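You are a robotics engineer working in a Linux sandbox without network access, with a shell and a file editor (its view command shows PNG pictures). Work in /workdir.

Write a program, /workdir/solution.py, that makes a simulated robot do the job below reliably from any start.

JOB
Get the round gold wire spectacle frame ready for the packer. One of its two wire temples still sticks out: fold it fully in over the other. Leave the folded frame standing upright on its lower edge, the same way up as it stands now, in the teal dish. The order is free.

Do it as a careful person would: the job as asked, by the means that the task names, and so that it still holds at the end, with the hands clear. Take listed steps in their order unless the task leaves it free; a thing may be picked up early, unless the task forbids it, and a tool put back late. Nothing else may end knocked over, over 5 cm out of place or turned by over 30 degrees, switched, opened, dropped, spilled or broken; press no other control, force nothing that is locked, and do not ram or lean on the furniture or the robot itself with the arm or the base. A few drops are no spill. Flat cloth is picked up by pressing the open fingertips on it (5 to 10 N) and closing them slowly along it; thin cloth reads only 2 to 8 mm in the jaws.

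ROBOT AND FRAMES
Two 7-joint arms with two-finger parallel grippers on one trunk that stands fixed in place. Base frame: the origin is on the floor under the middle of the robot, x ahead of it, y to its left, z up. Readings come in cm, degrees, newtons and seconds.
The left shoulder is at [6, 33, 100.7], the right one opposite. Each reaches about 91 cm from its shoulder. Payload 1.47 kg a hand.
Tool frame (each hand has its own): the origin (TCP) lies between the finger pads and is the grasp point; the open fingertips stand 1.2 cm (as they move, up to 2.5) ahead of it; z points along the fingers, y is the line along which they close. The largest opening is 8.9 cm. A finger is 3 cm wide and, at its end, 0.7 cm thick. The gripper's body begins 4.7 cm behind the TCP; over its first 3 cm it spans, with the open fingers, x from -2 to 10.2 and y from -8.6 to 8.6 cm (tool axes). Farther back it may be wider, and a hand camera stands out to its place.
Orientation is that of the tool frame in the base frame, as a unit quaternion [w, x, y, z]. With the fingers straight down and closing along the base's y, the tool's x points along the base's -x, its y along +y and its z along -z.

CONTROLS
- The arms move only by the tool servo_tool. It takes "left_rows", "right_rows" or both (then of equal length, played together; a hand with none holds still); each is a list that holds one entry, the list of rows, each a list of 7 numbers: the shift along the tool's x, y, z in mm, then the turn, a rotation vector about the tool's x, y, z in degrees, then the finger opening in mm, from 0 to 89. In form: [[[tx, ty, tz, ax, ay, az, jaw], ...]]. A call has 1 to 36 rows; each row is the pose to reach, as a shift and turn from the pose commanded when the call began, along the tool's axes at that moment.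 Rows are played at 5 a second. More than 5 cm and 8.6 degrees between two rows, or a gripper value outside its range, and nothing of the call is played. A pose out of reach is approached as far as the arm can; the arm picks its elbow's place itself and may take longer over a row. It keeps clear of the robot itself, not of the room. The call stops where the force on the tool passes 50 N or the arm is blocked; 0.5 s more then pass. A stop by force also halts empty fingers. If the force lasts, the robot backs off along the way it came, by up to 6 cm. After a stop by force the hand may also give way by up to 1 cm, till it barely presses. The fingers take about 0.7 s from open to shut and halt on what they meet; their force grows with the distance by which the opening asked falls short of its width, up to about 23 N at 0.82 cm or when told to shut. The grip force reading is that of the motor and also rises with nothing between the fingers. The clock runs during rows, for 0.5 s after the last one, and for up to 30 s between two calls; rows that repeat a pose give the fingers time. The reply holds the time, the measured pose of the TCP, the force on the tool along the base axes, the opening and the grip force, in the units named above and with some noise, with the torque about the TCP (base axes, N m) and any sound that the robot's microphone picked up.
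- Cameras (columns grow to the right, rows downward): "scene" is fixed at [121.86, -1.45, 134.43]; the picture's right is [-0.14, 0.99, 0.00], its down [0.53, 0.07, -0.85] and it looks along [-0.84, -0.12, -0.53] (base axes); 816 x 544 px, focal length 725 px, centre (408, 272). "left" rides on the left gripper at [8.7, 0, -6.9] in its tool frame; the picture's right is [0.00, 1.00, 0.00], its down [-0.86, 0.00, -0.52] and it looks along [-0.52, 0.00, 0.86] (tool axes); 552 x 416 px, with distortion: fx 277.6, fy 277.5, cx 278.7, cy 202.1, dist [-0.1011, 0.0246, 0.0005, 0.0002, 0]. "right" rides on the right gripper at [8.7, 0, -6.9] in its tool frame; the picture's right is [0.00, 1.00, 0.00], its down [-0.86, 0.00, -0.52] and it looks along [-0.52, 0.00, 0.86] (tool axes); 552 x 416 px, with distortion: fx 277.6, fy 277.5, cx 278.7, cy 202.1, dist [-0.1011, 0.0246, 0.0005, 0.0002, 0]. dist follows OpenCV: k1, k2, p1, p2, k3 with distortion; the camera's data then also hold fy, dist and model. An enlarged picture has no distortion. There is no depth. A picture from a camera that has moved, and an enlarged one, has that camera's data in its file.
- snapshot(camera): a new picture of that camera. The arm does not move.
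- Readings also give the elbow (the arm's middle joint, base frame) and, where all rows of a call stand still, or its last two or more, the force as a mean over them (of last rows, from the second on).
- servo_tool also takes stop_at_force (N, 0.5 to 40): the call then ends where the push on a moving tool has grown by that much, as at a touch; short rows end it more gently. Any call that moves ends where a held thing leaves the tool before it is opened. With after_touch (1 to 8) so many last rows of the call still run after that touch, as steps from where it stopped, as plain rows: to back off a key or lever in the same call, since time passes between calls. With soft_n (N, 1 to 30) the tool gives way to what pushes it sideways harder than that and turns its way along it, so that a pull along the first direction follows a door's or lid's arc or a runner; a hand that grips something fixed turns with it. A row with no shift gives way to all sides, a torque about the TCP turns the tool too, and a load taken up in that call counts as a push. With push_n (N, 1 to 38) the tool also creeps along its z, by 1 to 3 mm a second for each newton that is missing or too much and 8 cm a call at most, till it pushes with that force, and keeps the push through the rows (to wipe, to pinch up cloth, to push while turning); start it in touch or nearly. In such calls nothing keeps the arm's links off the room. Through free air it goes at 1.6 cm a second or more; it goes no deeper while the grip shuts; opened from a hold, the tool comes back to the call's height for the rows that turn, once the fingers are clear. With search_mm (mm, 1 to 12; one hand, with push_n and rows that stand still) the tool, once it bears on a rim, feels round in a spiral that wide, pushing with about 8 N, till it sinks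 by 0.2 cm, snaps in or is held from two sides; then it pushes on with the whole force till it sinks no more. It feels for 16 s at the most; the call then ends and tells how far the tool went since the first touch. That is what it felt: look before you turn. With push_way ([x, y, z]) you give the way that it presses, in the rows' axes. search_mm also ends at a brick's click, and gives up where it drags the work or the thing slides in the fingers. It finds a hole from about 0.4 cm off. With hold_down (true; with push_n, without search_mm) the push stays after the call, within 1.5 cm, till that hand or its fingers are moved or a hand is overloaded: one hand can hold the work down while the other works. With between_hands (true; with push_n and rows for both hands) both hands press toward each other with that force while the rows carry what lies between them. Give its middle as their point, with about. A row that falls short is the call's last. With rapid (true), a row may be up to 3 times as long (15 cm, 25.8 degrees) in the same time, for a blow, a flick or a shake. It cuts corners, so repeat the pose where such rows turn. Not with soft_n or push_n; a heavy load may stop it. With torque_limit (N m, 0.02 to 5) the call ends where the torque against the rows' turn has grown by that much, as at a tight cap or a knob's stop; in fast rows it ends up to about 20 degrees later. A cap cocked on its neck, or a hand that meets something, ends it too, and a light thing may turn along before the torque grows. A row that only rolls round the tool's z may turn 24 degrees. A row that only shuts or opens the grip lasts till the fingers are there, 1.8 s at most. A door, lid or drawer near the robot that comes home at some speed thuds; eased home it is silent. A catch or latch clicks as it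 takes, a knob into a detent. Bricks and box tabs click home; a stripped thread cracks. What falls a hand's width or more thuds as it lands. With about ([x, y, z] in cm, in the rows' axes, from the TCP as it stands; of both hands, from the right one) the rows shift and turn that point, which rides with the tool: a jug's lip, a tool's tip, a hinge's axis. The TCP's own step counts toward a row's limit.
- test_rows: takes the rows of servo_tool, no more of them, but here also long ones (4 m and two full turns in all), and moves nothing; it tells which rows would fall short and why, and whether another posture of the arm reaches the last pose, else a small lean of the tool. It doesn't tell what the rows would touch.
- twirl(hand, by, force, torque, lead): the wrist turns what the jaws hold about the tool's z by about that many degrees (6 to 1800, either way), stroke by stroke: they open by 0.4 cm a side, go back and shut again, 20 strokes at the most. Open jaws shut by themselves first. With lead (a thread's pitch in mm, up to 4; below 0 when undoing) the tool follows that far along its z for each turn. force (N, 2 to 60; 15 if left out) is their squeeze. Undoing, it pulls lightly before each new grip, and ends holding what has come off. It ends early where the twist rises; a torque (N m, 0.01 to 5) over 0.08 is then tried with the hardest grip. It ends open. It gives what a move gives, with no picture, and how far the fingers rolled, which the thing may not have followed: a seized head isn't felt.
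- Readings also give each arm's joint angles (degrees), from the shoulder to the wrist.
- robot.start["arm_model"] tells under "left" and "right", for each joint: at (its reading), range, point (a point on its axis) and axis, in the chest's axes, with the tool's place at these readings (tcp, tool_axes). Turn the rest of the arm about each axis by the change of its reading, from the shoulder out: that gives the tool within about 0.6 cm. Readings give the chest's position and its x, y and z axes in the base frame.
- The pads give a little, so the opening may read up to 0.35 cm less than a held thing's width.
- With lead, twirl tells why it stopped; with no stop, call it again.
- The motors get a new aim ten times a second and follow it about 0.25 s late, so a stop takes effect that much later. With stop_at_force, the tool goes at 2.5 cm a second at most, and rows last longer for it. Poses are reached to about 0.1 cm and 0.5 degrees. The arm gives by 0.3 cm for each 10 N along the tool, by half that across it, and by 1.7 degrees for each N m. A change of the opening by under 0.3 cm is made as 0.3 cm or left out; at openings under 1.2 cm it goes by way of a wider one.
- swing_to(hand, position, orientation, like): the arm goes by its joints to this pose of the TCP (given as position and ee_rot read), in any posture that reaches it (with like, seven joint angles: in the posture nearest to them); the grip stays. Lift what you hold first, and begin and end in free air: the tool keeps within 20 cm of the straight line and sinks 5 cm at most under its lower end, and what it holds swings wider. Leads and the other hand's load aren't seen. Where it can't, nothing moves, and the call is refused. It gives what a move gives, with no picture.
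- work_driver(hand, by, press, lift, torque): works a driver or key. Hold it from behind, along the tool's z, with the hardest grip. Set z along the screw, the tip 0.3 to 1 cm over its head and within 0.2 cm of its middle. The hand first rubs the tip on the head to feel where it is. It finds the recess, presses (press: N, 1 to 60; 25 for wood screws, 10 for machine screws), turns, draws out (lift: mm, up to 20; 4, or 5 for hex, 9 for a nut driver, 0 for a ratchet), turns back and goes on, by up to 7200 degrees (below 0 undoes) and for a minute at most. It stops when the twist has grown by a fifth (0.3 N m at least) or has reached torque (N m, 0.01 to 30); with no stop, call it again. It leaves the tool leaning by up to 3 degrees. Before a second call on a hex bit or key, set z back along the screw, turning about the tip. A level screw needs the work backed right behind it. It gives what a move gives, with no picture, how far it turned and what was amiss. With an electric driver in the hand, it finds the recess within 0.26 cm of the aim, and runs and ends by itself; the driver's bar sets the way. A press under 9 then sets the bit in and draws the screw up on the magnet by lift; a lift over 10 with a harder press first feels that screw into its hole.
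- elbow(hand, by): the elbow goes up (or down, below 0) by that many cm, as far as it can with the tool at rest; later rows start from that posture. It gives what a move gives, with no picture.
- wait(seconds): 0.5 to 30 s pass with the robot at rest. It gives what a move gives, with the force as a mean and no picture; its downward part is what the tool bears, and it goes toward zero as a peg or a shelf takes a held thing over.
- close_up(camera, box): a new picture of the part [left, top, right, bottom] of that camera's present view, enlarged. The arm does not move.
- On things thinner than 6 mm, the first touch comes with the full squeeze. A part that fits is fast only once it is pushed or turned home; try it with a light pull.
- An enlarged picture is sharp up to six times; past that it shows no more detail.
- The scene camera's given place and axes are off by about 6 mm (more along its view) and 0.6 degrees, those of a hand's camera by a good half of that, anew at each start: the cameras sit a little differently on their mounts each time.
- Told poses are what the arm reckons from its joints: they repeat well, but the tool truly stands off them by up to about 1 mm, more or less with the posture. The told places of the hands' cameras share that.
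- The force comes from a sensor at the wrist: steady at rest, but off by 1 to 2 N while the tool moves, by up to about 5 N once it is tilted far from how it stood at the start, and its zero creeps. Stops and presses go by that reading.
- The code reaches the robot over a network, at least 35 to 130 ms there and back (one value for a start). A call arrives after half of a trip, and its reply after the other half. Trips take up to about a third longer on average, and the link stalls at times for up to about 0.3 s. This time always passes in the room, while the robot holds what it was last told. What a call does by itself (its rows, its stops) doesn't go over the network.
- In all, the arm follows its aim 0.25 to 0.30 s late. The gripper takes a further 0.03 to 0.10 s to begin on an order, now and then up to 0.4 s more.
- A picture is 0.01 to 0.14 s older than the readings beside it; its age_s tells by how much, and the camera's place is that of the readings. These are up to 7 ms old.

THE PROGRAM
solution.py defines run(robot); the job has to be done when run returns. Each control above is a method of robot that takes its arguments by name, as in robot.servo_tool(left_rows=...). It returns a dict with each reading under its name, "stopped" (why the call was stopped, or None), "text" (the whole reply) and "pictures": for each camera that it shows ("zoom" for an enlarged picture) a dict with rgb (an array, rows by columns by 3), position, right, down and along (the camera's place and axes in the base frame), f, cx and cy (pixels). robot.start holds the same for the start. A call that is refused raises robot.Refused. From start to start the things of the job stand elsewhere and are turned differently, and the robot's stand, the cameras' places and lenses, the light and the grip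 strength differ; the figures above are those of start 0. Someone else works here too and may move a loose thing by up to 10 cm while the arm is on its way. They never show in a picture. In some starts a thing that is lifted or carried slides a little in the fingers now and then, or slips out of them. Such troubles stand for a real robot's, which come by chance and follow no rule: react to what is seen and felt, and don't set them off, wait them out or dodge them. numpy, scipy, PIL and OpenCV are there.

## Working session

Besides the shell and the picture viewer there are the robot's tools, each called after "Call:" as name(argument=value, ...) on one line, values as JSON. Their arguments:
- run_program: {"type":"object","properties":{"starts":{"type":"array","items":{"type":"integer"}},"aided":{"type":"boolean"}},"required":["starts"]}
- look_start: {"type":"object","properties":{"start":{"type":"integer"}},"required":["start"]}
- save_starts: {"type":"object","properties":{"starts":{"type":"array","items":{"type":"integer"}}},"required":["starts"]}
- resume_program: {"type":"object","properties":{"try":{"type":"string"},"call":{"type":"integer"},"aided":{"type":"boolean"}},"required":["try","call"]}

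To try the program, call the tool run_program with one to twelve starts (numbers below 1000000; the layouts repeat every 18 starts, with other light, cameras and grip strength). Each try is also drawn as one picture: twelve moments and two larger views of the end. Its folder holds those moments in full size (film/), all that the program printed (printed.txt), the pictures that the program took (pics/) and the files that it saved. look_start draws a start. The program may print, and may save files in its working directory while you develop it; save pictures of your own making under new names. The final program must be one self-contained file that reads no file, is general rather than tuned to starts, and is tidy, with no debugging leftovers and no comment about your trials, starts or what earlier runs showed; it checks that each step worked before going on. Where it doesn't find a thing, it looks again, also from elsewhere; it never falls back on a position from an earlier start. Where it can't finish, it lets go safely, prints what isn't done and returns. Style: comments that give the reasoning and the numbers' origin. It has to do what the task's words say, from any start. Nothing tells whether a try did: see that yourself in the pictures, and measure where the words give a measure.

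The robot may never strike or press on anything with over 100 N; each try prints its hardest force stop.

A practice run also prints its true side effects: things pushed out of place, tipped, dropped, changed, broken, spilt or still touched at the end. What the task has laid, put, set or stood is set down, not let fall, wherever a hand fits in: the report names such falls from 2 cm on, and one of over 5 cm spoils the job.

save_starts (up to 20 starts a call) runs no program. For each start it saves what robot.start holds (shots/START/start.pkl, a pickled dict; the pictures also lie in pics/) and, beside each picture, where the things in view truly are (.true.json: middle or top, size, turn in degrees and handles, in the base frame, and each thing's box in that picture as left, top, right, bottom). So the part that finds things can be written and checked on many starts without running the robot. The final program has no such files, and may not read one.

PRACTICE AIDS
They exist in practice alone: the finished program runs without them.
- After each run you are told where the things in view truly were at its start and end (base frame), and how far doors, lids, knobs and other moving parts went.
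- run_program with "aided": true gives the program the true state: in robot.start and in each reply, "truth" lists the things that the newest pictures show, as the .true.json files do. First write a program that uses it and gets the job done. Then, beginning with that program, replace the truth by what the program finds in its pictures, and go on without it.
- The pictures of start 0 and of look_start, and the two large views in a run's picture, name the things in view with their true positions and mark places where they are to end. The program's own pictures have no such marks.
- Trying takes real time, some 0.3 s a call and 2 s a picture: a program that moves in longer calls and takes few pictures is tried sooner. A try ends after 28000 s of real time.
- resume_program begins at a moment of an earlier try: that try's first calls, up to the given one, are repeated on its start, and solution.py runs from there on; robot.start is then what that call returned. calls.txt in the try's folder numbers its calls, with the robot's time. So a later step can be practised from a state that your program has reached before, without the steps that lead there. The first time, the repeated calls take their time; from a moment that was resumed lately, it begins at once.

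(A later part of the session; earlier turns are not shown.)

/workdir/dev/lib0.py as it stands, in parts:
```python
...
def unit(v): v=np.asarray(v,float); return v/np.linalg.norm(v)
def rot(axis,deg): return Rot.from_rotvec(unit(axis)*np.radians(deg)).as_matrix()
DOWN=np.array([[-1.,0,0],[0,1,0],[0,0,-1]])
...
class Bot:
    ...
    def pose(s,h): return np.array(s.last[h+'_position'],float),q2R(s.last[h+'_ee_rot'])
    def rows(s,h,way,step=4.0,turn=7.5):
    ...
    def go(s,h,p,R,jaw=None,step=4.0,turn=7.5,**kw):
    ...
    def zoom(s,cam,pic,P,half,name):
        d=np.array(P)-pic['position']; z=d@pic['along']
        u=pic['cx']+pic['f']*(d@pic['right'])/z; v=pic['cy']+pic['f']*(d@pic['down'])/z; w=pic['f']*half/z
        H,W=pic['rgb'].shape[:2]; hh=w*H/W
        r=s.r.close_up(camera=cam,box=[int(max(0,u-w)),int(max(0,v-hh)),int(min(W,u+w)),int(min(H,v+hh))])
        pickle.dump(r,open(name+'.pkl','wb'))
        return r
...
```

View /workdir/my/a.png

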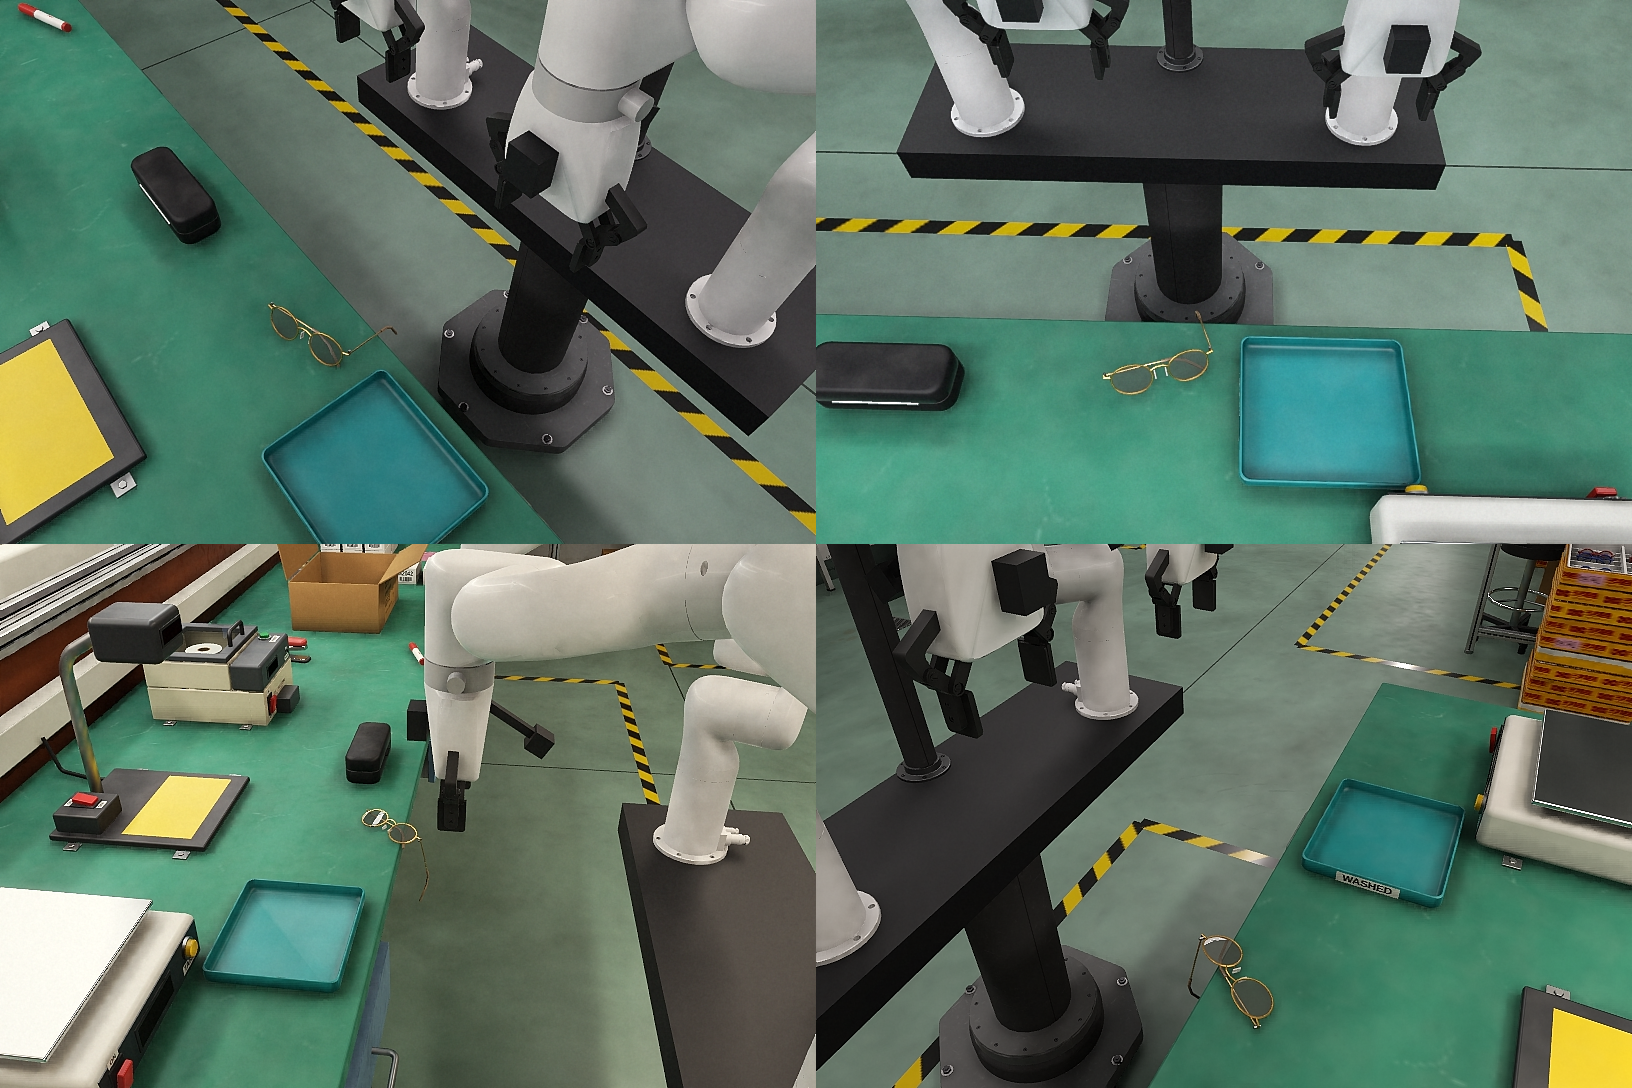

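```bash
cd /workdir/dev; cat > env.py <<'EOF'
from lib0 import *
def ray(s,u,v):
    p=pickle.load(open(f'../shots/{s}/start.pkl','rb'))['pictures']['scene']
    return p['position'],p['along']+p['right']*(u-p['cx'])/p['f']+p['down']*(v-p['cy'])/p['f']
def hit(s,u,v,ax,val):
    o,d=ray(s,u,v); return o+d*(val-o[ax])/d[ax]
D=np.array([68,7,0])
for n,uv in dict(base_near_front=(207,306),base_far_front=(248,232),pad1=(193,295),pad2=(227,237),pad3=(124,291),edge1=(410,270),edge2=(365,520),edge3=(425,190),scale=(190,372)).items(): print(n,np.round(hit(35,*uv,2,81 if 'base' in n or 'pad' in n else 80 if 'edge' in n else 87)-D,1))
for y in(-22,-26,-30): print(y,[np.round(hit(35,*uv,1,7+y)-D,1) for uv in[(163,118),(160,73),(92,115),(181,100)]])
for y in(-22,-26,-30): print(y,[np.round(hit(14,*uv,1,12+y)-[58,12,0],1) for uv in[(97,78),(95,22)]])
print('gripper from the side, start 35: TCP 45.72 6.98 104.06')
for n,uv in dict(tipL=(437,287),tipR=(465,287),bodybotL=(433,235),bodybotR=(478,235),boxL=(407,195),boxLtop=(407,156),cam=(554,200),cambot=(538,214),camtop=(540,180),wristL=(426,130),wristR=(495,130),top=(430,12)).items(): print(n,np.round(hit(35,*uv,1,6.98 if 'tip' not in n else 11.9)-[45.72,6.98,104.06],1))
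print('gripper from the front, start 0 right: 41.91 -33.09 102.54')
for n,uv in dict(tipL=(207,134),tipR=(285,138),kL=(166,68),kR=(311,70),fL=(187,97),fR=(297,100),bodyL=(192,83),bodyR=(277,88),topL=(190,2),topR=(272,2)).items(): print(n,np.round(hit(0,*uv,0,41.91+(1 if n[0] in 'kf' or 'tip' in n else 2.5))-[41.91,-33.09,102.54],1))
EOF
python3 env.py
```

```text
base_near_front [ 18.6 -20.   81. ]
base_far_front [ 19.8 -45.4  81. ]
pad1 [ 22.1 -22.9  81. ]
pad2 [ 23.1 -43.   81. ]
pad3 [ 34.2 -22.5  81. ]
edge1 [-12.8 -37.1  80. ]
edge2 [-14.6  18.8  80. ]
edge3 [-11.9 -70.6  80. ]
scale [11.4  3.6 87. ]
-22 [array([ 21.4, -22. , 112.3]), array([ 20.6, -22. , 118.9]), array([ 32.3, -22. , 112.3]), array([ 18.2, -22. , 115.1])]
-26 [array([ 23.4, -26. , 110.8]), array([ 22.6, -26. , 117.7]), array([ 34.7, -26. , 110.7]), array([ 20. , -26. , 113.7])]
-30 [array([ 25.3, -30. , 109.2]), array([ 24.5, -30. , 116.4]), array([ 37.1, -30. , 109.2]), array([ 21.9, -30. , 112.3])]
-22 [array([ 22.4, -22. , 110.8]), array([ 20.8, -22. , 117. ])]
-26 [array([ 24.6, -26. , 109.2]), array([ 23. , -26. , 115.7])]
-30 [array([ 26.9, -30. , 107.6]), array([ 25.1, -30. , 114.5])]
gripper from the side, start 35: TCP 45.72 6.98 104.06
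tipL [ 1.1  4.9 -0.2]
tipR [-2.1  4.9  0. ]
bodybotL [2.1 0.  3.8]
bodybotR [-3.1  0.   4.2]
boxL [5.2 0.  8.8]
boxLtop [ 5.2  0.  13.6]
cam [-11.3   0.    9.2]
cambot [-9.7  0.   7.3]
camtop [-9.6  0.  11.5]
wristL [ 3.1  0.  16.7]
wristR [-4.3  0.  17.1]
top [ 2.9  0.  29.1]
gripper from the front, start 0 right: 41.91 -33.09 102.54
tipL [ 1.  -4.2 -0.7]
tipR [ 1.   5.6 -0.7]
kL [ 1.  -7.9  7.1]
kR [1.  9.4 7.6]
fL [ 1.  -6.   3.8]
fR [1.  7.4 4.1]
bodyL [ 2.5 -4.3  6. ]
bodyR [2.5 5.7 5.9]
topL [ 2.5 -3.1 14.9]
topR [ 2.5  6.1 15.2]
```

```bash
cd /workdir/dev; cat >> lib0.py <<'EOF'
def truth(r):
    return {t['name']:t for t in r.get('truth',[])}
def frame_truth(T):
    L,R=T['left temple'],T['right temple']
    X=unit(np.array(L['pivot'])-R['pivot']); Z=-unit(L['axis']); Z=unit(Z-X*(X@Z)); Y=np.cross(Z,X)
    O=(np.array(L['pivot'])+R['pivot'])/2-0.5*Y-3.2*Z
    return O,np.column_stack([X,Y,Z]),L['now']
def toolR(z,x):
    z=unit(z); x=unit(np.array(x,float)-z*(np.array(x,float)@z)); return np.column_stack([x,np.cross(z,x),z])
def Rz(a): return rot([0,0,1],a)
def show(robot,name,P,half=9,cam='scene'):
    pic=robot.start['pictures'][cam] if cam=='scene' else robot.snapshot(camera=cam)['pictures'][cam]
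    r=Bot.zoom(type('o',(),{'r':robot})(),cam,pic,P,half,name)
    T=truth(r)
    for n in('left temple','right temple','round spectacle frame'):
        if n in T: print('   ',name,n,{k:v for k,v in T[n].items() if k in('centre','now','yaw','tilt','foot_top_z')})
    return T
EOF
cat > exp2.py <<'EOF'
def run(robot):
    b=Bot(robot)
    O,F,th=frame_truth(truth(robot.start)); print(O,F,th)
    X,Y,Z=F.T
    t=np.radians(20)
    RA=toolR(-Z*np.cos(t)+X*np.sin(t),-X)
    print(robot.test_rows(right_rows=[b.rows('right',[(b.pose('right')[0],RA,89)])]))
    # right arm: unwind joint 7
    b.go('right',[45,-22,105],Rz(-90)@DOWN); print(b.last['right_joint angles'])
    b.go('right',[50,-22,105],Rz(-180)@DOWN); print(b.last['right_joint angles'])
    b.go('right',[50,-22,105],Rz(-270)@DOWN); print(b.last['right_joint angles'])
    b.go('left',[50,22,105],Rz(90)@DOWN); print(b.last['left_joint angles'])
    # touch the bench with shut and open fingers
    for jaw in(0,30,89):
        b.go('right',[63,-17,85],Rz(-270)@DOWN,jaw)
        b.go('right',[63,-17,84],Rz(-270)@DOWN,jaw)
        r=b.go('right',[63,-17,80.5],Rz(-270)@DOWN,jaw,step=0.15,stop_at_force=3)
        b.go('right',[63,-17,85],Rz(-270)@DOWN,jaw)
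    b.go('right',[63,-17,93],Rz(-270)@DOWN,30)
    tip=O-3.4*X-0.2*Y+2.6*Z
    p=tip-2.5*RA[:,2]
    b.go('right',p+[0,0,7],RA,30); print(b.last['right_joint angles'])
    b.go('right',p,RA,30,step=1.5)
    show(robot,'a',O+2*Z)
    b.go('right',p,RA,16)
    r=b.go('right',p,RA,0); print(r['text'])
    show(robot,'b',O+2*Z); show(robot,'b2',O+2*Z,7,'right')
    b.go('right',p+[0,0,0.4],RA,0)
    show(robot,'c',O+2*Z)
    t=np.radians(25)
    RB=toolR(-Z*np.cos(t)-X*np.sin(t),X)
    H=O+6.6*X+0.5*Y+3.6*Z
    def pb(a,r=5.5):
        a=np.radians(a); d=-np.cos(a)*X+np.sin(a)*Y; n=np.sin(a)*X+np.cos(a)*Y
        off=1.5/np.cos(t)*abs(n@X)+0.7*abs(n@Y)+0.1
        return H+r*d+off*n+1.3*RB[:,2]-2.5*RB[:,2]
    b.go('left',pb(105)+[0,0,9],RB,0); print(b.last['left_joint angles'])
    show(robot,'d',O+2*Z,9,'left')
    b.go('left',pb(105),RB,0,step=1.5)
    show(robot,'e',O+2*Z)
    for a in(90,80,70,60,50,40,30,20,15,12,10,8,6,4):
        r=b.go('left',pb(a),RB,0,step=0.3); print(r['right_contact_force'],r['right_wrist_torque'],r['left_wrist_torque'])
        if a in(60,30,12,8,4): show(robot,f'f{a}',O+2*Z)
        if r['stopped']: break
    print(r['text'])
    b.go('left',pb(20),RB,0,step=0.5)
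    b.go('left',pb(20)+[0,5,9],RB,0)
    show(robot,'g',O+2*Z)
    b.go('right',p+[0,0,0.05],RA,0)
    b.go('right',p+[0,0,0.05],RA,13)
    show(robot,'h',O+2*Z)
    b.go('right',p+[0,0,6],RA,13,step=1)
    show(robot,'i',O+2*Z)
EOF
cat lib0.py exp2.py > ../solution.py
```

```text
(no output)
```

Call:
run_program(starts=[13], aided=true)

```text
start 13: the program ran to its end; ended at 143 s after 126 calls; force stops 0; side effects: none; picture: runs/004_start13/film.png
truly, at the start (base frame, cm): left temple middle [62.5, 1.6, 82.4], turned to 90.0 degrees (shut 8.0, open 90.0); round spectacle frame middle [71.3, -5.0, 82.2], turned 90.0 degrees; washed dish middle [68.0, 22.0, 81.1], turned 0.0 degrees; glasses case lid middle [66.0, -30.0, 84.8], turned to -0.0 degrees (shut 0.0, open 100.0); glasses case middle [66.0, -30.0, 81.4], turned -90.0 degrees; right temple middle [70.8, -3.2, 82.4], turned to 0.0 degrees (shut 0.0, open 90.0)
truly, at the end (base frame, cm): left temple middle [62.4, 1.3, 82.4], turned to 90.0 degrees (shut 8.0, open 90.0); round spectacle frame middle [71.4, -5.1, 82.2], turned 91.0 degrees; washed dish middle [68.0, 22.0, 81.1], turned 0.0 degrees; right temple middle [70.9, -3.3, 82.4], turned to 0.0 degrees (shut 0.0, open 90.0); glasses case lid middle [66.0, -30.0, 84.8], turned to -0.0 degrees (shut 0.0, open 100.0); glasses case middle [66.0, -30.0, 81.4], turned -90.0 degrees; bar code reader power switch middle [108.9, -1.0, 85.8], turned to -0.0 degrees (shut 0.0, open 20.0)
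truly, parts that move: left temple turns from 8 (shut) to 90 (open) degrees: 90 at the start, 90 to 90 on the way, 90 at the end; glasses case lid turns from 0 (shut) to 100 (open) degrees: -0 at the start, -0 to -0 on the way, -0 at the end; right temple turns from 0 (shut) to 90 (open) degrees: 0 at the start, 0 to 0 on the way, 0 at the end; parts scale tare button slides from 0 (shut) to 4 (open) mm: -0 at the start, -0 to -0 on the way, -0 at the end; parts scale power switch turns from 0 (shut) to 20 (open) degrees: -0 at the start, -0 to -0 on the way, -0 at the end; label printer power switch turns from 0 (shut) to 20 (open) degrees: -0 at the start, -0 to -0 on the way, -0 at the end; bar code reader power switch turns from 0 (shut) to 20 (open) degrees: -0 at the start, -0 to -0 on the way, -0 at the end; packing bench left drawer slides from 0 (shut) to 340 (open) mm: 0 at the start, 0 to 0 on the way, 0 at the end
.01] [0.06, -0.05, 0.06]
    f4 left temple {'centre': [62.4, 1.4, 82.8], 'now': 90.0}
    f4 right temple {'centre': [70.9, -3.3, 82.8], 'now': -0.0}
    f4 round spectacle frame {'centre': [71.4, -5.0, 82.6], 'yaw': 91.0, 'tilt': 0, 'foot_top_z': [80.4, 84.9]}
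time: 137.0
left_position: [62.68, 4.0, 88.02]
left_ee_rot: [0.166, 0.473, 0.857, -0.121]
left_contact_force: [-0.4, -0.5, -0.1]
left_wrist_torque: [0.06, -0.05, 0.06]
left_grip_width: 0.0
left_finger_force: 23.0
left_joint angles: [146.2, -95.8, -75.2, 97.7, -93.0, 81.7, -175.1]
left_elbow: [33.18, 45.09, 98.99]
left hand out of reach, approached as far as the arm can: row 2 (row 2: joint 7 at its end (1 is at the shoulder); short by 0.4 cm and 2.0 degrees)
right_position: [71.47, -9.3, 85.33]
right_ee_rot: [-0.123, 0.696, -0.696, -0.125]
right_contact_force: [0.0, -0.1, 0.1]
right_wrist_torque: [-0.02, -0.01, -0.01]
right_grip_width: 1.08
right_finger_force: 27.4
right_joint angles: [23.4, 50.1, -15.6, 65.5, 35.2, 65.1, 88.6]
right_elbow: [30.22, -24.11, 115.6]
left joints allow a turn about the tool's z of: [0.0, -350.0]
chest position: [0.01, 0.0, 100.68]
chest axes: [[1.0, 0.0, 0.0], [0.0, 1.0, 0.0], [0.0, 0.0, 1.0]]
go left [67.67 -2.61 84.69] -> [62.78  4.16 87.9 ] err 8.95 31.7 stopped=None F=[-0.6, -0.4, -0.1] w=0.0 ff=22.7 pics=[]
go left [67.67  2.39 93.69] -> [62.76  4.15 87.92] err 7.78 31.7 stopped=None F=[-0.7, -0.4, 0.2] w=0.0 ff=22.3 pics=[]
    g left temple {'centre': [62.4, 1.4, 82.8], 'now': 90.0}
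    g right temple {'centre': [70.9, -3.3, 82.8], 'now': -0.0}
    g round spectacle frame {'centre': [71.4, -5.0, 82.6], 'yaw': 91.0, 'tilt': 0, 'foot_top_z': [80.4, 84.9]}
go right [71.5  -9.26 85.  ] -> [71.48 -9.28 84.99] err 0.03 0.3 stopped=None F=[0.4, 0.3, 0.2] w=1.08 ff=27.6 pics=[]
go right [71.5  -9.26 85.  ] -> [71.48 -9.28 85.  ] err 0.03 0.3 stopped=None F=[0.2, 0.3, 0.1] w=1.24 ff=0.0 pics=[]
    h left temple {'centre': [62.4, 1.3, 82.4], 'now': 90.0}
    h right temple {'centre': [70.9, -3.3, 82.4], 'now': 0.0}
    h round spectacle frame {'centre': [71.4, -5.1, 82.2], 'yaw': 91.0, 'tilt': 0, 'foot_top_z': [80.0, 84.4]}
go right [71.5  -9.26 90.95] -> [71.41 -9.32 90.94] err 0.11 0.3 stopped=None F=[-0.2, -0.1, 0.2] w=1.24 ff=0.0 pics=[]
    i left temple {'centre': [62.4, 1.3, 82.4], 'now': 90.0}
    i right temple {'centre': [70.9, -3.3, 82.4], 'now': 0.0}
    i round spectacle frame {'centre': [71.4, -5.1, 82.2], 'yaw': 91.0, 'tilt': 0, 'foot_top_z': [80.0, 84.4]}
```

```bash
cd /workdir/runs/004_start13; grep -v "^left_\|^right_\|^chest" printed.txt | cut -c1-260 | head -62; cat > /workdir/dev/mont.py <<'EOF'
import sys,pickle
from PIL import Image
out,d,cols=sys.argv[1],sys.argv[2],int(sys.argv[3]); names=sys.argv[4:]
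ims=[]
for n in names:
    if n.endswith('.png'): im=Image.open(f'{d}/{n}').convert('RGB')
    else:
        P=pickle.load(open(f'{d}/{n}.pkl','rb'))['pictures']; im=Image.fromarray(list(P.values())[0]['rgb'])
    im.thumbnail((600,420)); ims.append(im)
W=Image.new('RGB',(600*cols,420*((len(ims)+cols-1)//cols)))
for i,im in enumerate(ims): W.paste(im,(i%cols*600,i//cols*420))
W.save(f'/workdir/my/{out}.png')
EOF
python3 /workdir/dev/mont.py a . 2 a b b2 film/08*.png 2>&1 | tail -1; python3 /workdir/dev/mont.py a . 2 a b b2 $(ls film/08*.png)
```

```text
[71.3 -5.  80. ] [[ 0. -1. -0.]
 [ 1.  0. -0.]
 [ 0.  0.  1.]] 90.0
{'stopped': None, 'text': 'right hand would fall short: row 13 (row 13: joint 7 at its end (1 is at the shoulder); short by 0.0 cm and 3.0 degrees; another posture of the arm reaches the last pose)', 'right hand would fall short': 'row 13 (row 13: joint 7 at i
go right [ 45 -22 105] -> [ 44.94 -21.95 104.94] err 0.10 0.5 stopped=None F=[-0.1, -0.2, -0.3] w=8.88 ff=0.0 pics=[]
[61.4, -19.0, -39.1, 117.8, -11.9, 77.7, -63.3]
go right [ 50 -22 105] -> [ 50.01 -22.01 104.98] err 0.02 0.3 stopped=None F=[0.5, -0.2, 0.1] w=8.88 ff=0.1 pics=[]
[48.4, -5.9, -32.6, 108.7, -3.2, 76.5, 16.9]
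go right [ 50 -22 105] -> [ 50.   -22.06 104.99] err 0.06 0.3 stopped=None F=[0.2, 0.0, -0.2] w=8.88 ff=0.1 pics=[]
[41.0, -5.8, -25.7, 109.1, -2.5, 76.0, 106.0]
go left [ 50  22 105] -> [ 50.03  22.09 105.03] err 0.10 0.1 stopped=None F=[-0.2, -0.1, 0.3] w=8.88 ff=0.0 pics=[]
[42.9, -5.7, -27.6, 108.8, -2.7, 76.3, -73.8]
go right [ 63 -17  85] -> [ 63.01 -16.98  84.99] err 0.02 0.2 stopped=None F=[0.2, 0.1, 0.1] w=0.0 ff=22.4 pics=[]
go right [ 63 -17  84] -> [ 63.01 -17.01  83.95] err 0.05 0.2 stopped=None F=[0.2, -0.1, 0.2] w=0.0 ff=22.9 pics=[]
go right [ 63.  -17.   80.5] -> [ 63.   -17.01  82.5 ] err 2.00 0.2 stopped=stopped in row 13 (right hand): the force on the tool changed by as much as was asked; the commanded pose now lies on the row's line, as far along as the tool got F=[0.1, -0.2, 0.7] w=
go right [ 63 -17  85] -> [ 62.92 -17.03  84.86] err 0.16 0.2 stopped=None F=[0.3, 0.1, 0.2] w=0.0 ff=22.6 pics=[]
go right [ 63 -17  85] -> [ 62.99 -16.98  84.91] err 0.09 0.2 stopped=None F=[0.2, 0.0, -0.1] w=3.0 ff=0.0 pics=[]
go right [ 63 -17  84] -> [ 62.95 -17.    83.97] err 0.06 0.2 stopped=None F=[0.1, 0.0, -0.2] w=3.0 ff=0.1 pics=[]
go right [ 63.  -17.   80.5] -> [ 62.98 -16.99  82.56] err 2.06 0.2 stopped=stopped in row 12 (right hand): the force on the tool changed by as much as was asked; the commanded pose now lies on the row's line, as far along as the tool got F=[-0.2, 0.0, 0.4] w=
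go right [ 63 -17  85] -> [ 62.9  -16.93  84.84] err 0.20 0.7 stopped=None F=[0.0, 0.3, -0.2] w=3.0 ff=0.1 pics=[]
go right [ 63 -17  85] -> [ 63.01 -16.99  85.01] err 0.02 0.6 stopped=None F=[-0.1, 0.1, 0.2] w=8.88 ff=0.1 pics=[]
go right [ 63 -17  84] -> [ 62.99 -17.    84.06] err 0.06 0.6 stopped=None F=[0.2, -0.1, 0.0] w=8.88 ff=0.0 pics=[]
go right [ 63.  -17.   80.5] -> [ 63.03 -16.97  81.3 ] err 0.80 0.6 stopped=stopped in row 21 (right hand): the force on the tool changed by as much as was asked; the commanded pose now lies on the row's line, as far along as the tool got F=[0.0, -0.2, 0.5] w=
go right [ 63 -17  85] -> [ 62.92 -17.05  84.88] err 0.15 0.2 stopped=None F=[0.1, 0.2, -0.3] w=8.88 ff=0.1 pics=[]
go right [ 63 -17  93] -> [ 62.93 -17.07  92.97] err 0.10 0.2 stopped=None F=[0.2, 0.6, -0.2] w=2.96 ff=0.1 pics=[]
go right [71.5  -9.26 91.95] -> [71.42 -9.29 91.86] err 0.12 0.4 stopped=None F=[0.3, 0.1, -0.7] w=2.96 ff=0.1 pics=[]
[23.1, 47.3, -16.9, 59.9, 33.8, 73.0, 92.0]
go right [71.5  -9.26 84.95] -> [71.5  -9.23 84.95] err 0.03 0.4 stopped=None F=[0.5, 0.2, 0.4] w=2.96 ff=0.1 pics=[]
    a left temple {'centre': [62.5, 1.6, 82.4], 'now': 90.0}
    a right temple {'centre': [70.8, -3.2, 82.4], 'now': 0.0}
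    a round spectacle frame {'centre': [71.3, -5.0, 82.2], 'yaw': 90.0, 'tilt': 0, 'foot_top_z': [80.0, 84.4]}
go right [71.5  -9.26 84.95] -> [71.5  -9.25 84.94] err 0.01 0.3 stopped=None F=[0.1, 0.0, 0.0] w=1.56 ff=0.1 pics=[]
go right [71.5  -9.26 84.95] -> [71.5  -9.25 84.93] err 0.02 0.3 stopped=None F=[0.2, 0.0, 0.1] w=1.08 ff=28.1 pics=[]
time: 39.9
right joints allow a turn about the tool's z of: [90.0, -290.0]
    b left temple {'centre': [62.5, 1.5, 82.7], 'now': 90.0}
    b right temple {'centre': [70.9, -3.2, 82.4], 'now': -0.0}
    b round spectacle frame {'centre': [71.4, -5.0, 82.2], 'yaw': 91.0, 'tilt': 2, 'foot_top_z': [80.0, 84.5]}
    b2 left temple {'centre': [62.5, 1.5, 82.7], 'now': 90.0}
    b2 right temple {'centre': [70.9, -3.2, 82.4], 'now': -0.0}
    b2 round spectacle frame {'centre': [71.4, -5.0, 82.2], 'yaw': 91.0, 'tilt': 2, 'foot_top_z': [80.0, 84.5]}
go right [71.5  -9.26 85.35] -> [71.48 -9.28 85.36] err 0.03 0.3 stopped=None F=[0.2, 0.0, -0.1] w=1.08 ff=27.8 pics=[]
    c left temple {'centre': [62.5, 1.5, 83.1], 'now': 90.0}
    c right temple {'centre': [70.9, -3.2, 82.9], 'now': -0.0}
    c round spectacle frame {'centre': [71.4, -5.0, 82.7], 'yaw': 91.0, 'tilt': 2, 'foot_top_z': [80.4, 84.9]}
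go left [65.97  5.35 93.69] -> [62.75  8.65 95.92] err 5.13 34.9 stopped=None F=[-0.6, 0.2, 0.1] w=0.0 ff=23.0 pics=[]
[144.1, -91.9, -66.4, 93.8, -84.5, 90.7, -175.5]
    d left temple {'centre': [62.5, 1.5, 83.1], 'now': 90.0}
    d right temple {'centre': [70.9, -3.2, 82.8], 'now': -0.0}
    d round spectacle frame {'centre': [71.4, -5.0, 82.6], 'yaw': 91.0, 'tilt': 2, 'foot_top_z': [80.4, 84.9]}
go left [65.97  5.35 84.69] -> [62.81  8.61 95.72] err 11.93 34.9 stopped=None F=[-0.7, -0.5, 0.0] w=0.0 ff=22.8 pics=[]
    e left temple {'centre': [62.5, 1.5, 83.1], 'now': 90.0}
    e right temple {'centre': [70.9, -3.3, 82.8], 'now': -0.0}
    e round spectacle frame {'centre': [71.4, -5.0, 82.6], 'yaw': 91.0, 'tilt': 2, 'foot_top_z': [80.4, 84.9]}
go left [64.06  6.24 90.2 ] -> [62.82  8.62 95.71] err 6.13 17.4 stopped=None F=[-0.7, -0.3, 0.0] w=0.0 ff=22.7 pics=[]
go left [64.06  6.24 90.2 ] -> [62.83  8.63 95.63] err 6.06 17.4 stopped=None F=[-0.8, -0.2, 0.0] w=0.0 ff=22.6 pics=[]
go left [64.06  6.25 90.16] -> [62.85  8.67 95.52] err 6.01 17.5 stopped=None F=[-0.5, -0.3, 0.2] w=0.0 ff=22.9 pics=[]
go left [64.08  6.27 90.1 ] -> [62.84  8.62 95.41] err 5.93 17.5 stopped=None F=[-0.7, -0.8, 0.1] w=0.0 ff=22.8 pics=[]
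go left [64.07  6.24 90.05] -> [62.8   8.65 95.28] err 5.90 17.4 stopped=None F=[-0.9, -0.2, 0.1] w=0.0 ff=23.0 pics=[]
go left [64.05  6.26 89.98] -> [62.8   8.63 95.28] err 5.94 17.5 stopped=None F=[-0.7, -0.2, 0.2] w=0.0 ff=22.8 pics=[]
go left [64.05  6.25 89.98] -> [62.77  8.55 95.13] err 5.78 17.4 stopped=None F=[-0.9, -0.2, 0.0] w=0.0 ff=22.8 pics=[]
go left [64.04  6.21 89.91] -> [62.74  8.53 95.  ] err 5.74 17.4 stopped=None F=[-0.6, -0.3, 0.1] w=0.0 ff=22.7 pics=[]
```

View /workdir/my/a.png

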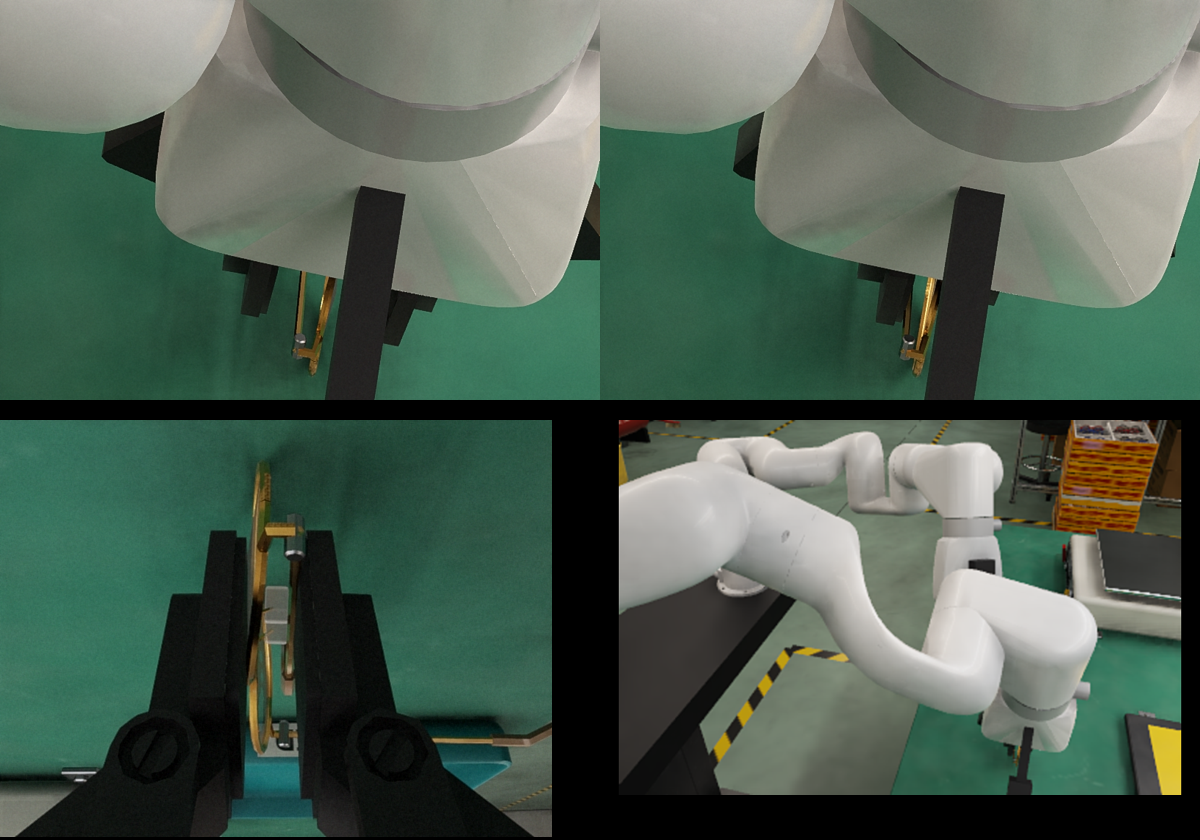

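```bash
cd /workdir/dev; cat > lib1.py <<'EOF'
import numpy as np, pickle, time
from scipy.spatial.transform import Rotation as Rot
def q2R(q): return Rot.from_quat([q[1],q[2],q[3],q[0]]).as_matrix()
def unit(v): v=np.asarray(v,float); return v/np.linalg.norm(v)
def rot(axis,deg): return Rot.from_rotvec(unit(axis)*np.radians(deg)).as_matrix()
def Rz(a): return rot([0,0,1],a)
def wrap(a): return (a+180)%360-180
UP=np.array([0,0,1.])
DOWN=np.array([[-1.,0,0],[0,1,0],[0,0,-1]])
CAMP=np.array([8.7,0,-6.9]); CAMA=unit([-0.518,0,0.855])
SH={'left':np.array([6,33,100.7]),'right':np.array([6,-33,100.7])}
def toolR(z,x):
    z=unit(z); x=unit(np.array(x,float)-z*(np.array(x,float)@z)); return np.column_stack([x,np.cross(z,x),z])
def posture(h,p,R):
    z=R[:,2]; d=p-24.7*z-SH[h]; u=unit(d-(d@z)*z)
    return np.linalg.norm(d-7.6*u),np.degrees(np.arctan2(np.cross(u,R[:,0])@z,u@R[:,0]))
def split(R):
    x,y,z,w=Rot.from_matrix(R@DOWN).as_quat(); yaw=2*np.degrees(np.arctan2(z,w))
    return yaw,Rot.from_matrix(Rz(-yaw)@R@DOWN).as_rotvec()
def between(h,a,b,roll,step,turn):
    (p0,R0),(p1,R1)=a,b; y0,s0=split(R0); y1,s1=split(R1); dy=wrap(y1-y0)
    r0=roll+wrap(posture(h,*a)[1]-roll); r1=posture(h,*b)[1]
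    dy-=360*np.round((r1-(r0-dy))/360)
    n=max(1,int(np.ceil(max(np.linalg.norm(p1-p0)/step,np.hypot(dy,np.degrees(np.linalg.norm(s1-s0)))/turn))))
    return [(p0+(p1-p0)*t,Rz(y0+dy*t)@Rot.from_rotvec(s0+(s1-s0)*t).as_matrix()@DOWN) for t in np.arange(1,n+1)/n]
def row(a,b,j): return [*map(float,a[1].T@(b[0]-a[0])*10),*map(float,np.degrees(Rot.from_matrix(a[1].T@b[1]).as_rotvec())),float(j)]
class Bot:
    def __init__(s,robot):
        s.r=robot; s.last=robot.start; s.jaw={h:min(89,s.last[h+'_grip_width']*10) for h in SH}
    def pose(s,h): return np.array(s.last[h+'_position'],float),q2R(s.last[h+'_ee_rot'])
    def roll(s,h): return s.last[h+'_joint angles'][6]*(1 if h=='right' else -1)
    def play(s,h,poses,jaw=None,**kw):
        j=s.jaw[h]=s.jaw[h] if jaw is None else jaw
        for i in range(0,len(poses),30):
            a=s.pose(h); rows=[row(a,q,j) for q in poses[i:i+30]]
            r=s.last=s.r.servo_tool(**{h+'_rows':[rows+rows[-1:]]},**kw)
            if r['stopped']: break
        p,R=poses[-1]; pm,Rm=s.pose(h)
        e=np.linalg.norm(pm-p); ea=np.degrees(np.linalg.norm(Rot.from_matrix(Rm.T@R).as_rotvec()))
        print(f't={r["time"]} {h} {np.round(p,2)} err {e:.2f} {ea:.1f} {"STOP "+r["stopped"][:90] if r["stopped"] else ""} F={r[h+"_contact_force"]} w={r[h+"_grip_width"]} ff={r[h+"_finger_force"]} q7={s.roll(h):.0f}/{posture(h,pm,Rm)[1]:.0f} st={posture(h,pm,Rm)[0]:.1f}',[f'{k}: {v}' for k,v in r.items() if not k.startswith(('left_','right_','chest')) and k not in('time','text','stopped','pictures','truth') and 'allow' not in k])
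        return r
    def go(s,h,p,R,jaw=None,step=4.0,turn=7.5,**kw):
        return s.play(h,between(h,s.pose(h),(np.array(p,float),R),s.roll(h),step,turn),jaw,**kw)
def zoom(robot,cam,pic,P,half,name):
    d=np.array(P)-pic['position']; z=d@pic['along']
    u=pic['cx']+pic['f']*(d@pic['right'])/z; v=pic['cy']+pic['f']*(d@pic['down'])/z; w=pic['f']*half/z
    H,W=pic['rgb'].shape[:2]; hh=w*H/W
    u=np.clip(u,20,W-20); v=np.clip(v,20,H-20)
    r=robot.close_up(camera=cam,box=[int(max(0,u-w)),int(max(0,v-hh)),int(min(W,u+w)),int(min(H,v+hh))])
    pickle.dump(r,open(name+'.pkl','wb'))
    return r
def truth(r): return {t['name']:t for t in r.get('truth',[])}
def frame_truth(T):
    L=T['left temple']; f=T['round spectacle frame']; Z=-unit(L['axis'])
    X=np.array(L['pivot'])-f['centre']-1.0*Z; X-=Z*(X@Z); X=rot(Z,-np.degrees(np.arctan2(.5,6.6)))@unit(X); Y=np.cross(Z,X)
    return np.array(f['centre'])-2.2*Z,np.column_stack([X,Y,Z]),L['now']
def show(robot,name,P,half=9,cam='scene'):
    pic=robot.start['pictures'][cam] if cam=='scene' else robot.snapshot(camera=cam)['pictures'][cam]
    r=zoom(robot,cam,pic,P,half,name); T=truth(r)
    print('   ',name,[(n[:5],{k:v for k,v in T[n].items() if k in('centre','now','yaw','tilt','foot_top_z')}) for n in('left temple','right temple','round spectacle frame') if n in T])
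    return T
def look_pose(P,direction,dist,xhint):
    a=unit(direction); dn=unit(np.array(xhint)-a*(np.array(xhint)@a)); rt=np.cross(dn,a)
    C=np.column_stack([rt,dn,a]); Ct=np.column_stack([[0,1,0],np.cross(CAMA,[0,1,0]),CAMA])
    R=C@Ct.T
    return np.array(P)-a*dist-R@CAMP,R
EOF
cat > exp3.py <<'EOF'
def run(robot):
    b=Bot(robot)
    O,F,th=frame_truth(truth(robot.start)); print(O,F,th)
    X,Y,Z=F.T
    t=np.radians(20)
    RA=toolR(-Z*np.cos(t)+X*np.sin(t),-X)
    tip=O-3.4*X+0.05*Y+2.4*Z
    p=tip-2.5*RA[:,2]
    b.go('right',p+[0,0,9],RA,30)
    b.go('right',p,RA,30,step=1.5)
    b.go('right',p,RA,16)
    r=b.go('right',p,RA,0)
    b.go('right',p+[0,0,0.3],RA,0)
    show(robot,'c',O+2*Z,7,'right')
    t=np.radians(25)
    RB=toolR(-Z*np.cos(t)-X*np.sin(t),X)
    H=O+6.6*X+0.5*Y+3.5*Z
    def pb(a,r=5.0):
        a=np.radians(a); d=-np.cos(a)*X+np.sin(a)*Y; n=np.sin(a)*X+np.cos(a)*Y
        off=1.5/np.cos(t)*abs(n@X)+0.7*abs(n@Y)+0.1
        return H+r*d+off*n+1.3*RB[:,2]-2.5*RB[:,2]
    b.go('left',pb(105)+[0,0,10],RB,89)
    show(robot,'d',O+2*Z,9,'left')
    b.go('left',pb(105)+[0,0,10],RB,0)
    b.go('left',pb(105),RB,0,step=1.5)
    show(robot,'e',O+2*Z,9,'left')
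    for a in(90,80,70,60,50,40,30,20,15,12,10,8,6,4,2):
        r=b.go('left',pb(a),RB,0,step=0.3); print(a,r['right_contact_force'],r['right_wrist_torque'],r['left_wrist_torque'],r['right_grip_width'])
        if a in(60,30,15,10,8,6,4,2): show(robot,f'f{a}',O+2*Z,9,'right')
        if r['stopped'] or np.linalg.norm(r['left_contact_force'])>6: break
    b.go('left',pb(20),RB,0,step=0.5)
    b.go('left',pb(20)+[0,5,9],RB,89)
    show(robot,'g',O+2*Z,9,'left')
    b.go('right',p+[0,0,-0.4],RA,0,step=0.1,stop_at_force=2)
    p,RA=b.pose('right')
    b.go('right',p,RA,14)
    show(robot,'h',O+2*Z,9,'right')
    b.go('right',p+[0,0,6],RA,14,step=0.7)
    show(robot,'i',O+2*Z,9,'left')
EOF
cat lib1.py exp3.py > ../solution.py
```

```text
(no output)
```

Call:
run_program(starts=[13], aided=true)

```text
start 13: the program ran to its end; ended at 57 s after 49 calls; force stops 0; side effects: none; picture: runs/005_start13/film.png
truly, at the start (base frame, cm): left temple middle [62.5, 1.6, 82.4], turned to 90.0 degrees (shut 8.0, open 90.0); round spectacle frame middle [71.3, -5.0, 82.2], turned 90.0 degrees; washed dish middle [68.0, 22.0, 81.1], turned 0.0 degrees; glasses case lid middle [66.0, -30.0, 84.8], turned to -0.0 degrees (shut 0.0, open 100.0); glasses case middle [66.0, -30.0, 81.4], turned -90.0 degrees; right temple middle [70.8, -3.2, 82.4], turned to 0.0 degrees (shut 0.0, open 90.0)
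truly, at the end (base frame, cm): left temple middle [69.5, -6.7, 82.4], turned to 8.2 degrees (shut 8.0, open 90.0); round spectacle frame middle [71.2, -5.0, 82.2], turned 91.0 degrees; washed dish middle [68.0, 22.0, 81.1], turned 0.0 degrees; right temple middle [70.7, -3.3, 82.4], turned to 0.0 degrees (shut 0.0, open 90.0); glasses case lid middle [66.0, -30.0, 84.8], turned to -0.0 degrees (shut 0.0, open 100.0); glasses case middle [66.0, -30.0, 81.4], turned -90.0 degrees; label printer power switch middle [90.2, -47.2, 84.1], turned to -0.0 degrees (shut 0.0, open 20.0)
truly, parts that move: left temple turns from 8 (shut) to 90 (open) degrees: 90 at the start, 8 to 90 on the way, 8.2 at the end; glasses case lid turns from 0 (shut) to 100 (open) degrees: -0 at the start, -0 to -0 on the way, -0 at the end; right temple turns from 0 (shut) to 90 (open) degrees: 0 at the start, 0 to 0 on the way, 0 at the end; bar code reader power switch turns from 0 (shut) to 20 (open) degrees: -0 at the start, -0 to -0 on the way, -0 at the end; parts scale tare button slides from 0 (shut) to 4 (open) mm: -0 at the start, -0 to -0 on the way, -0 at the end; label printer power switch turns from 0 (shut) to 20 (open) degrees: -0 at the start, -0 to -0 on the way, -0 at the end; packing bench left drawer slides from 0 (shut) to 340 (open) mm: 0 at the start, 0 to 0 on the way, 0 at the end
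: 9.9}), ('right', {'centre': [70.7, -3.3, 82.7], 'now': -0.0}), ('round', {'centre': [71.2, -5.0, 82.5], 'yaw': 91.0, 'tilt': 1, 'foot_top_z': [80.3, 84.8]})]
t=44.3 left [68.66 -2.55 84.59] err 0.07 0.4  F=[-2.8, -0.3, 0.6] w=0.0 ff=22.7 q7=-90/-112 st=60.0 []
12 [2.6, -0.2, -0.2] [-0.05, 0.01, -0.11] [0.08, -0.04, 0.04] 1.08
t=45.3 left [68.87 -2.63 84.59] err 0.10 0.4  F=[-5.5, 0.1, 0.7] w=0.0 ff=22.5 q7=-90/-112 st=60.4 []
10 [4.9, -0.7, -0.7] [-0.08, -0.06, -0.26] [0.08, -0.05, 0.02] 1.08
    f10 [('left ', {'centre': [69.8, -6.9, 82.7], 'now': 8.0}), ('right', {'centre': [70.9, -3.4, 82.7], 'now': -0.0}), ('round', {'centre': [71.4, -5.2, 82.5], 'yaw': 90.0, 'tilt': 0, 'foot_top_z': [80.3, 84.8]})]
t=46.9 left [69.09 -2.7  84.59] err 0.10 0.4  F=[-8.5, 1.0, 1.6] w=0.0 ff=22.6 q7=-92/-112 st=60.7 []
8 [7.7, -1.4, -1.3] [-0.11, -0.14, -0.44] [0.06, -0.03, 0.0] 1.08
    f8 [('left ', {'centre': [69.9, -7.0, 82.7], 'now': 8.0}), ('right', {'centre': [71.2, -3.5, 82.7], 'now': -0.0}), ('round', {'centre': [71.6, -5.3, 82.5], 'yaw': 89.0, 'tilt': 0, 'foot_top_z': [80.3, 84.8]})]
t=48.6 left [67.85 -2.14 84.59] err 0.21 0.3  F=[-0.3, -0.3, 0.4] w=0.0 ff=23.1 q7=-90/-112 st=59.4 []
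t=50.2 left [67.85  2.86 93.59] err 0.07 0.3  F=[-0.5, -0.1, 0.3] w=8.88 ff=0.1 q7=-90/-112 st=59.1 []
    g [('left ', {'centre': [69.6, -6.7, 82.7], 'now': 8.0}), ('right', {'centre': [70.7, -3.3, 82.7], 'now': -0.0}), ('round', {'centre': [71.2, -5.0, 82.5], 'yaw': 90.0, 'tilt': 1, 'foot_top_z': [80.3, 84.7]})]
t=52.4 right [71.25 -9.26 84.35] err 0.41 0.3 STOP stopped in row 7 (right hand): the force on the tool changed by as much as was asked; the  F=[0.3, 0.0, 0.7] w=1.08 ff=28.1 q7=79/105 st=59.8 ["stopped in row 7 (right hand): the force on the tool changed by as much as was asked; the commanded pose now lies on the row's line, as far along as the tool got"]
t=53.7 right [71.22 -9.24 84.76] err 0.02 0.5  F=[0.1, 0.1, 0.2] w=1.36 ff=0.2 q7=79/104 st=59.8 []
    h [('left ', {'centre': [69.5, -6.7, 82.4], 'now': 8.2}), ('right', {'centre': [70.7, -3.3, 82.4], 'now': 0.0}), ('round', {'centre': [71.2, -5.0, 82.2], 'yaw': 91.0, 'tilt': 1, 'foot_top_z': [80.0, 84.4]})]
t=56.6 right [71.22 -9.24 90.76] err 0.05 0.0  F=[0.2, 0.1, -0.1] w=1.36 ff=0.0 q7=83/106 st=60.7 []
    i [('left ', {'centre': [69.5, -6.7, 82.4], 'now': 8.2}), ('right', {'centre': [70.7, -3.3, 82.4], 'now': 0.0}), ('round', {'centre': [71.2, -5.0, 82.2], 'yaw': 91.0, 'tilt': 1, 'foot_top_z': [80.0, 84.4]})]
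```

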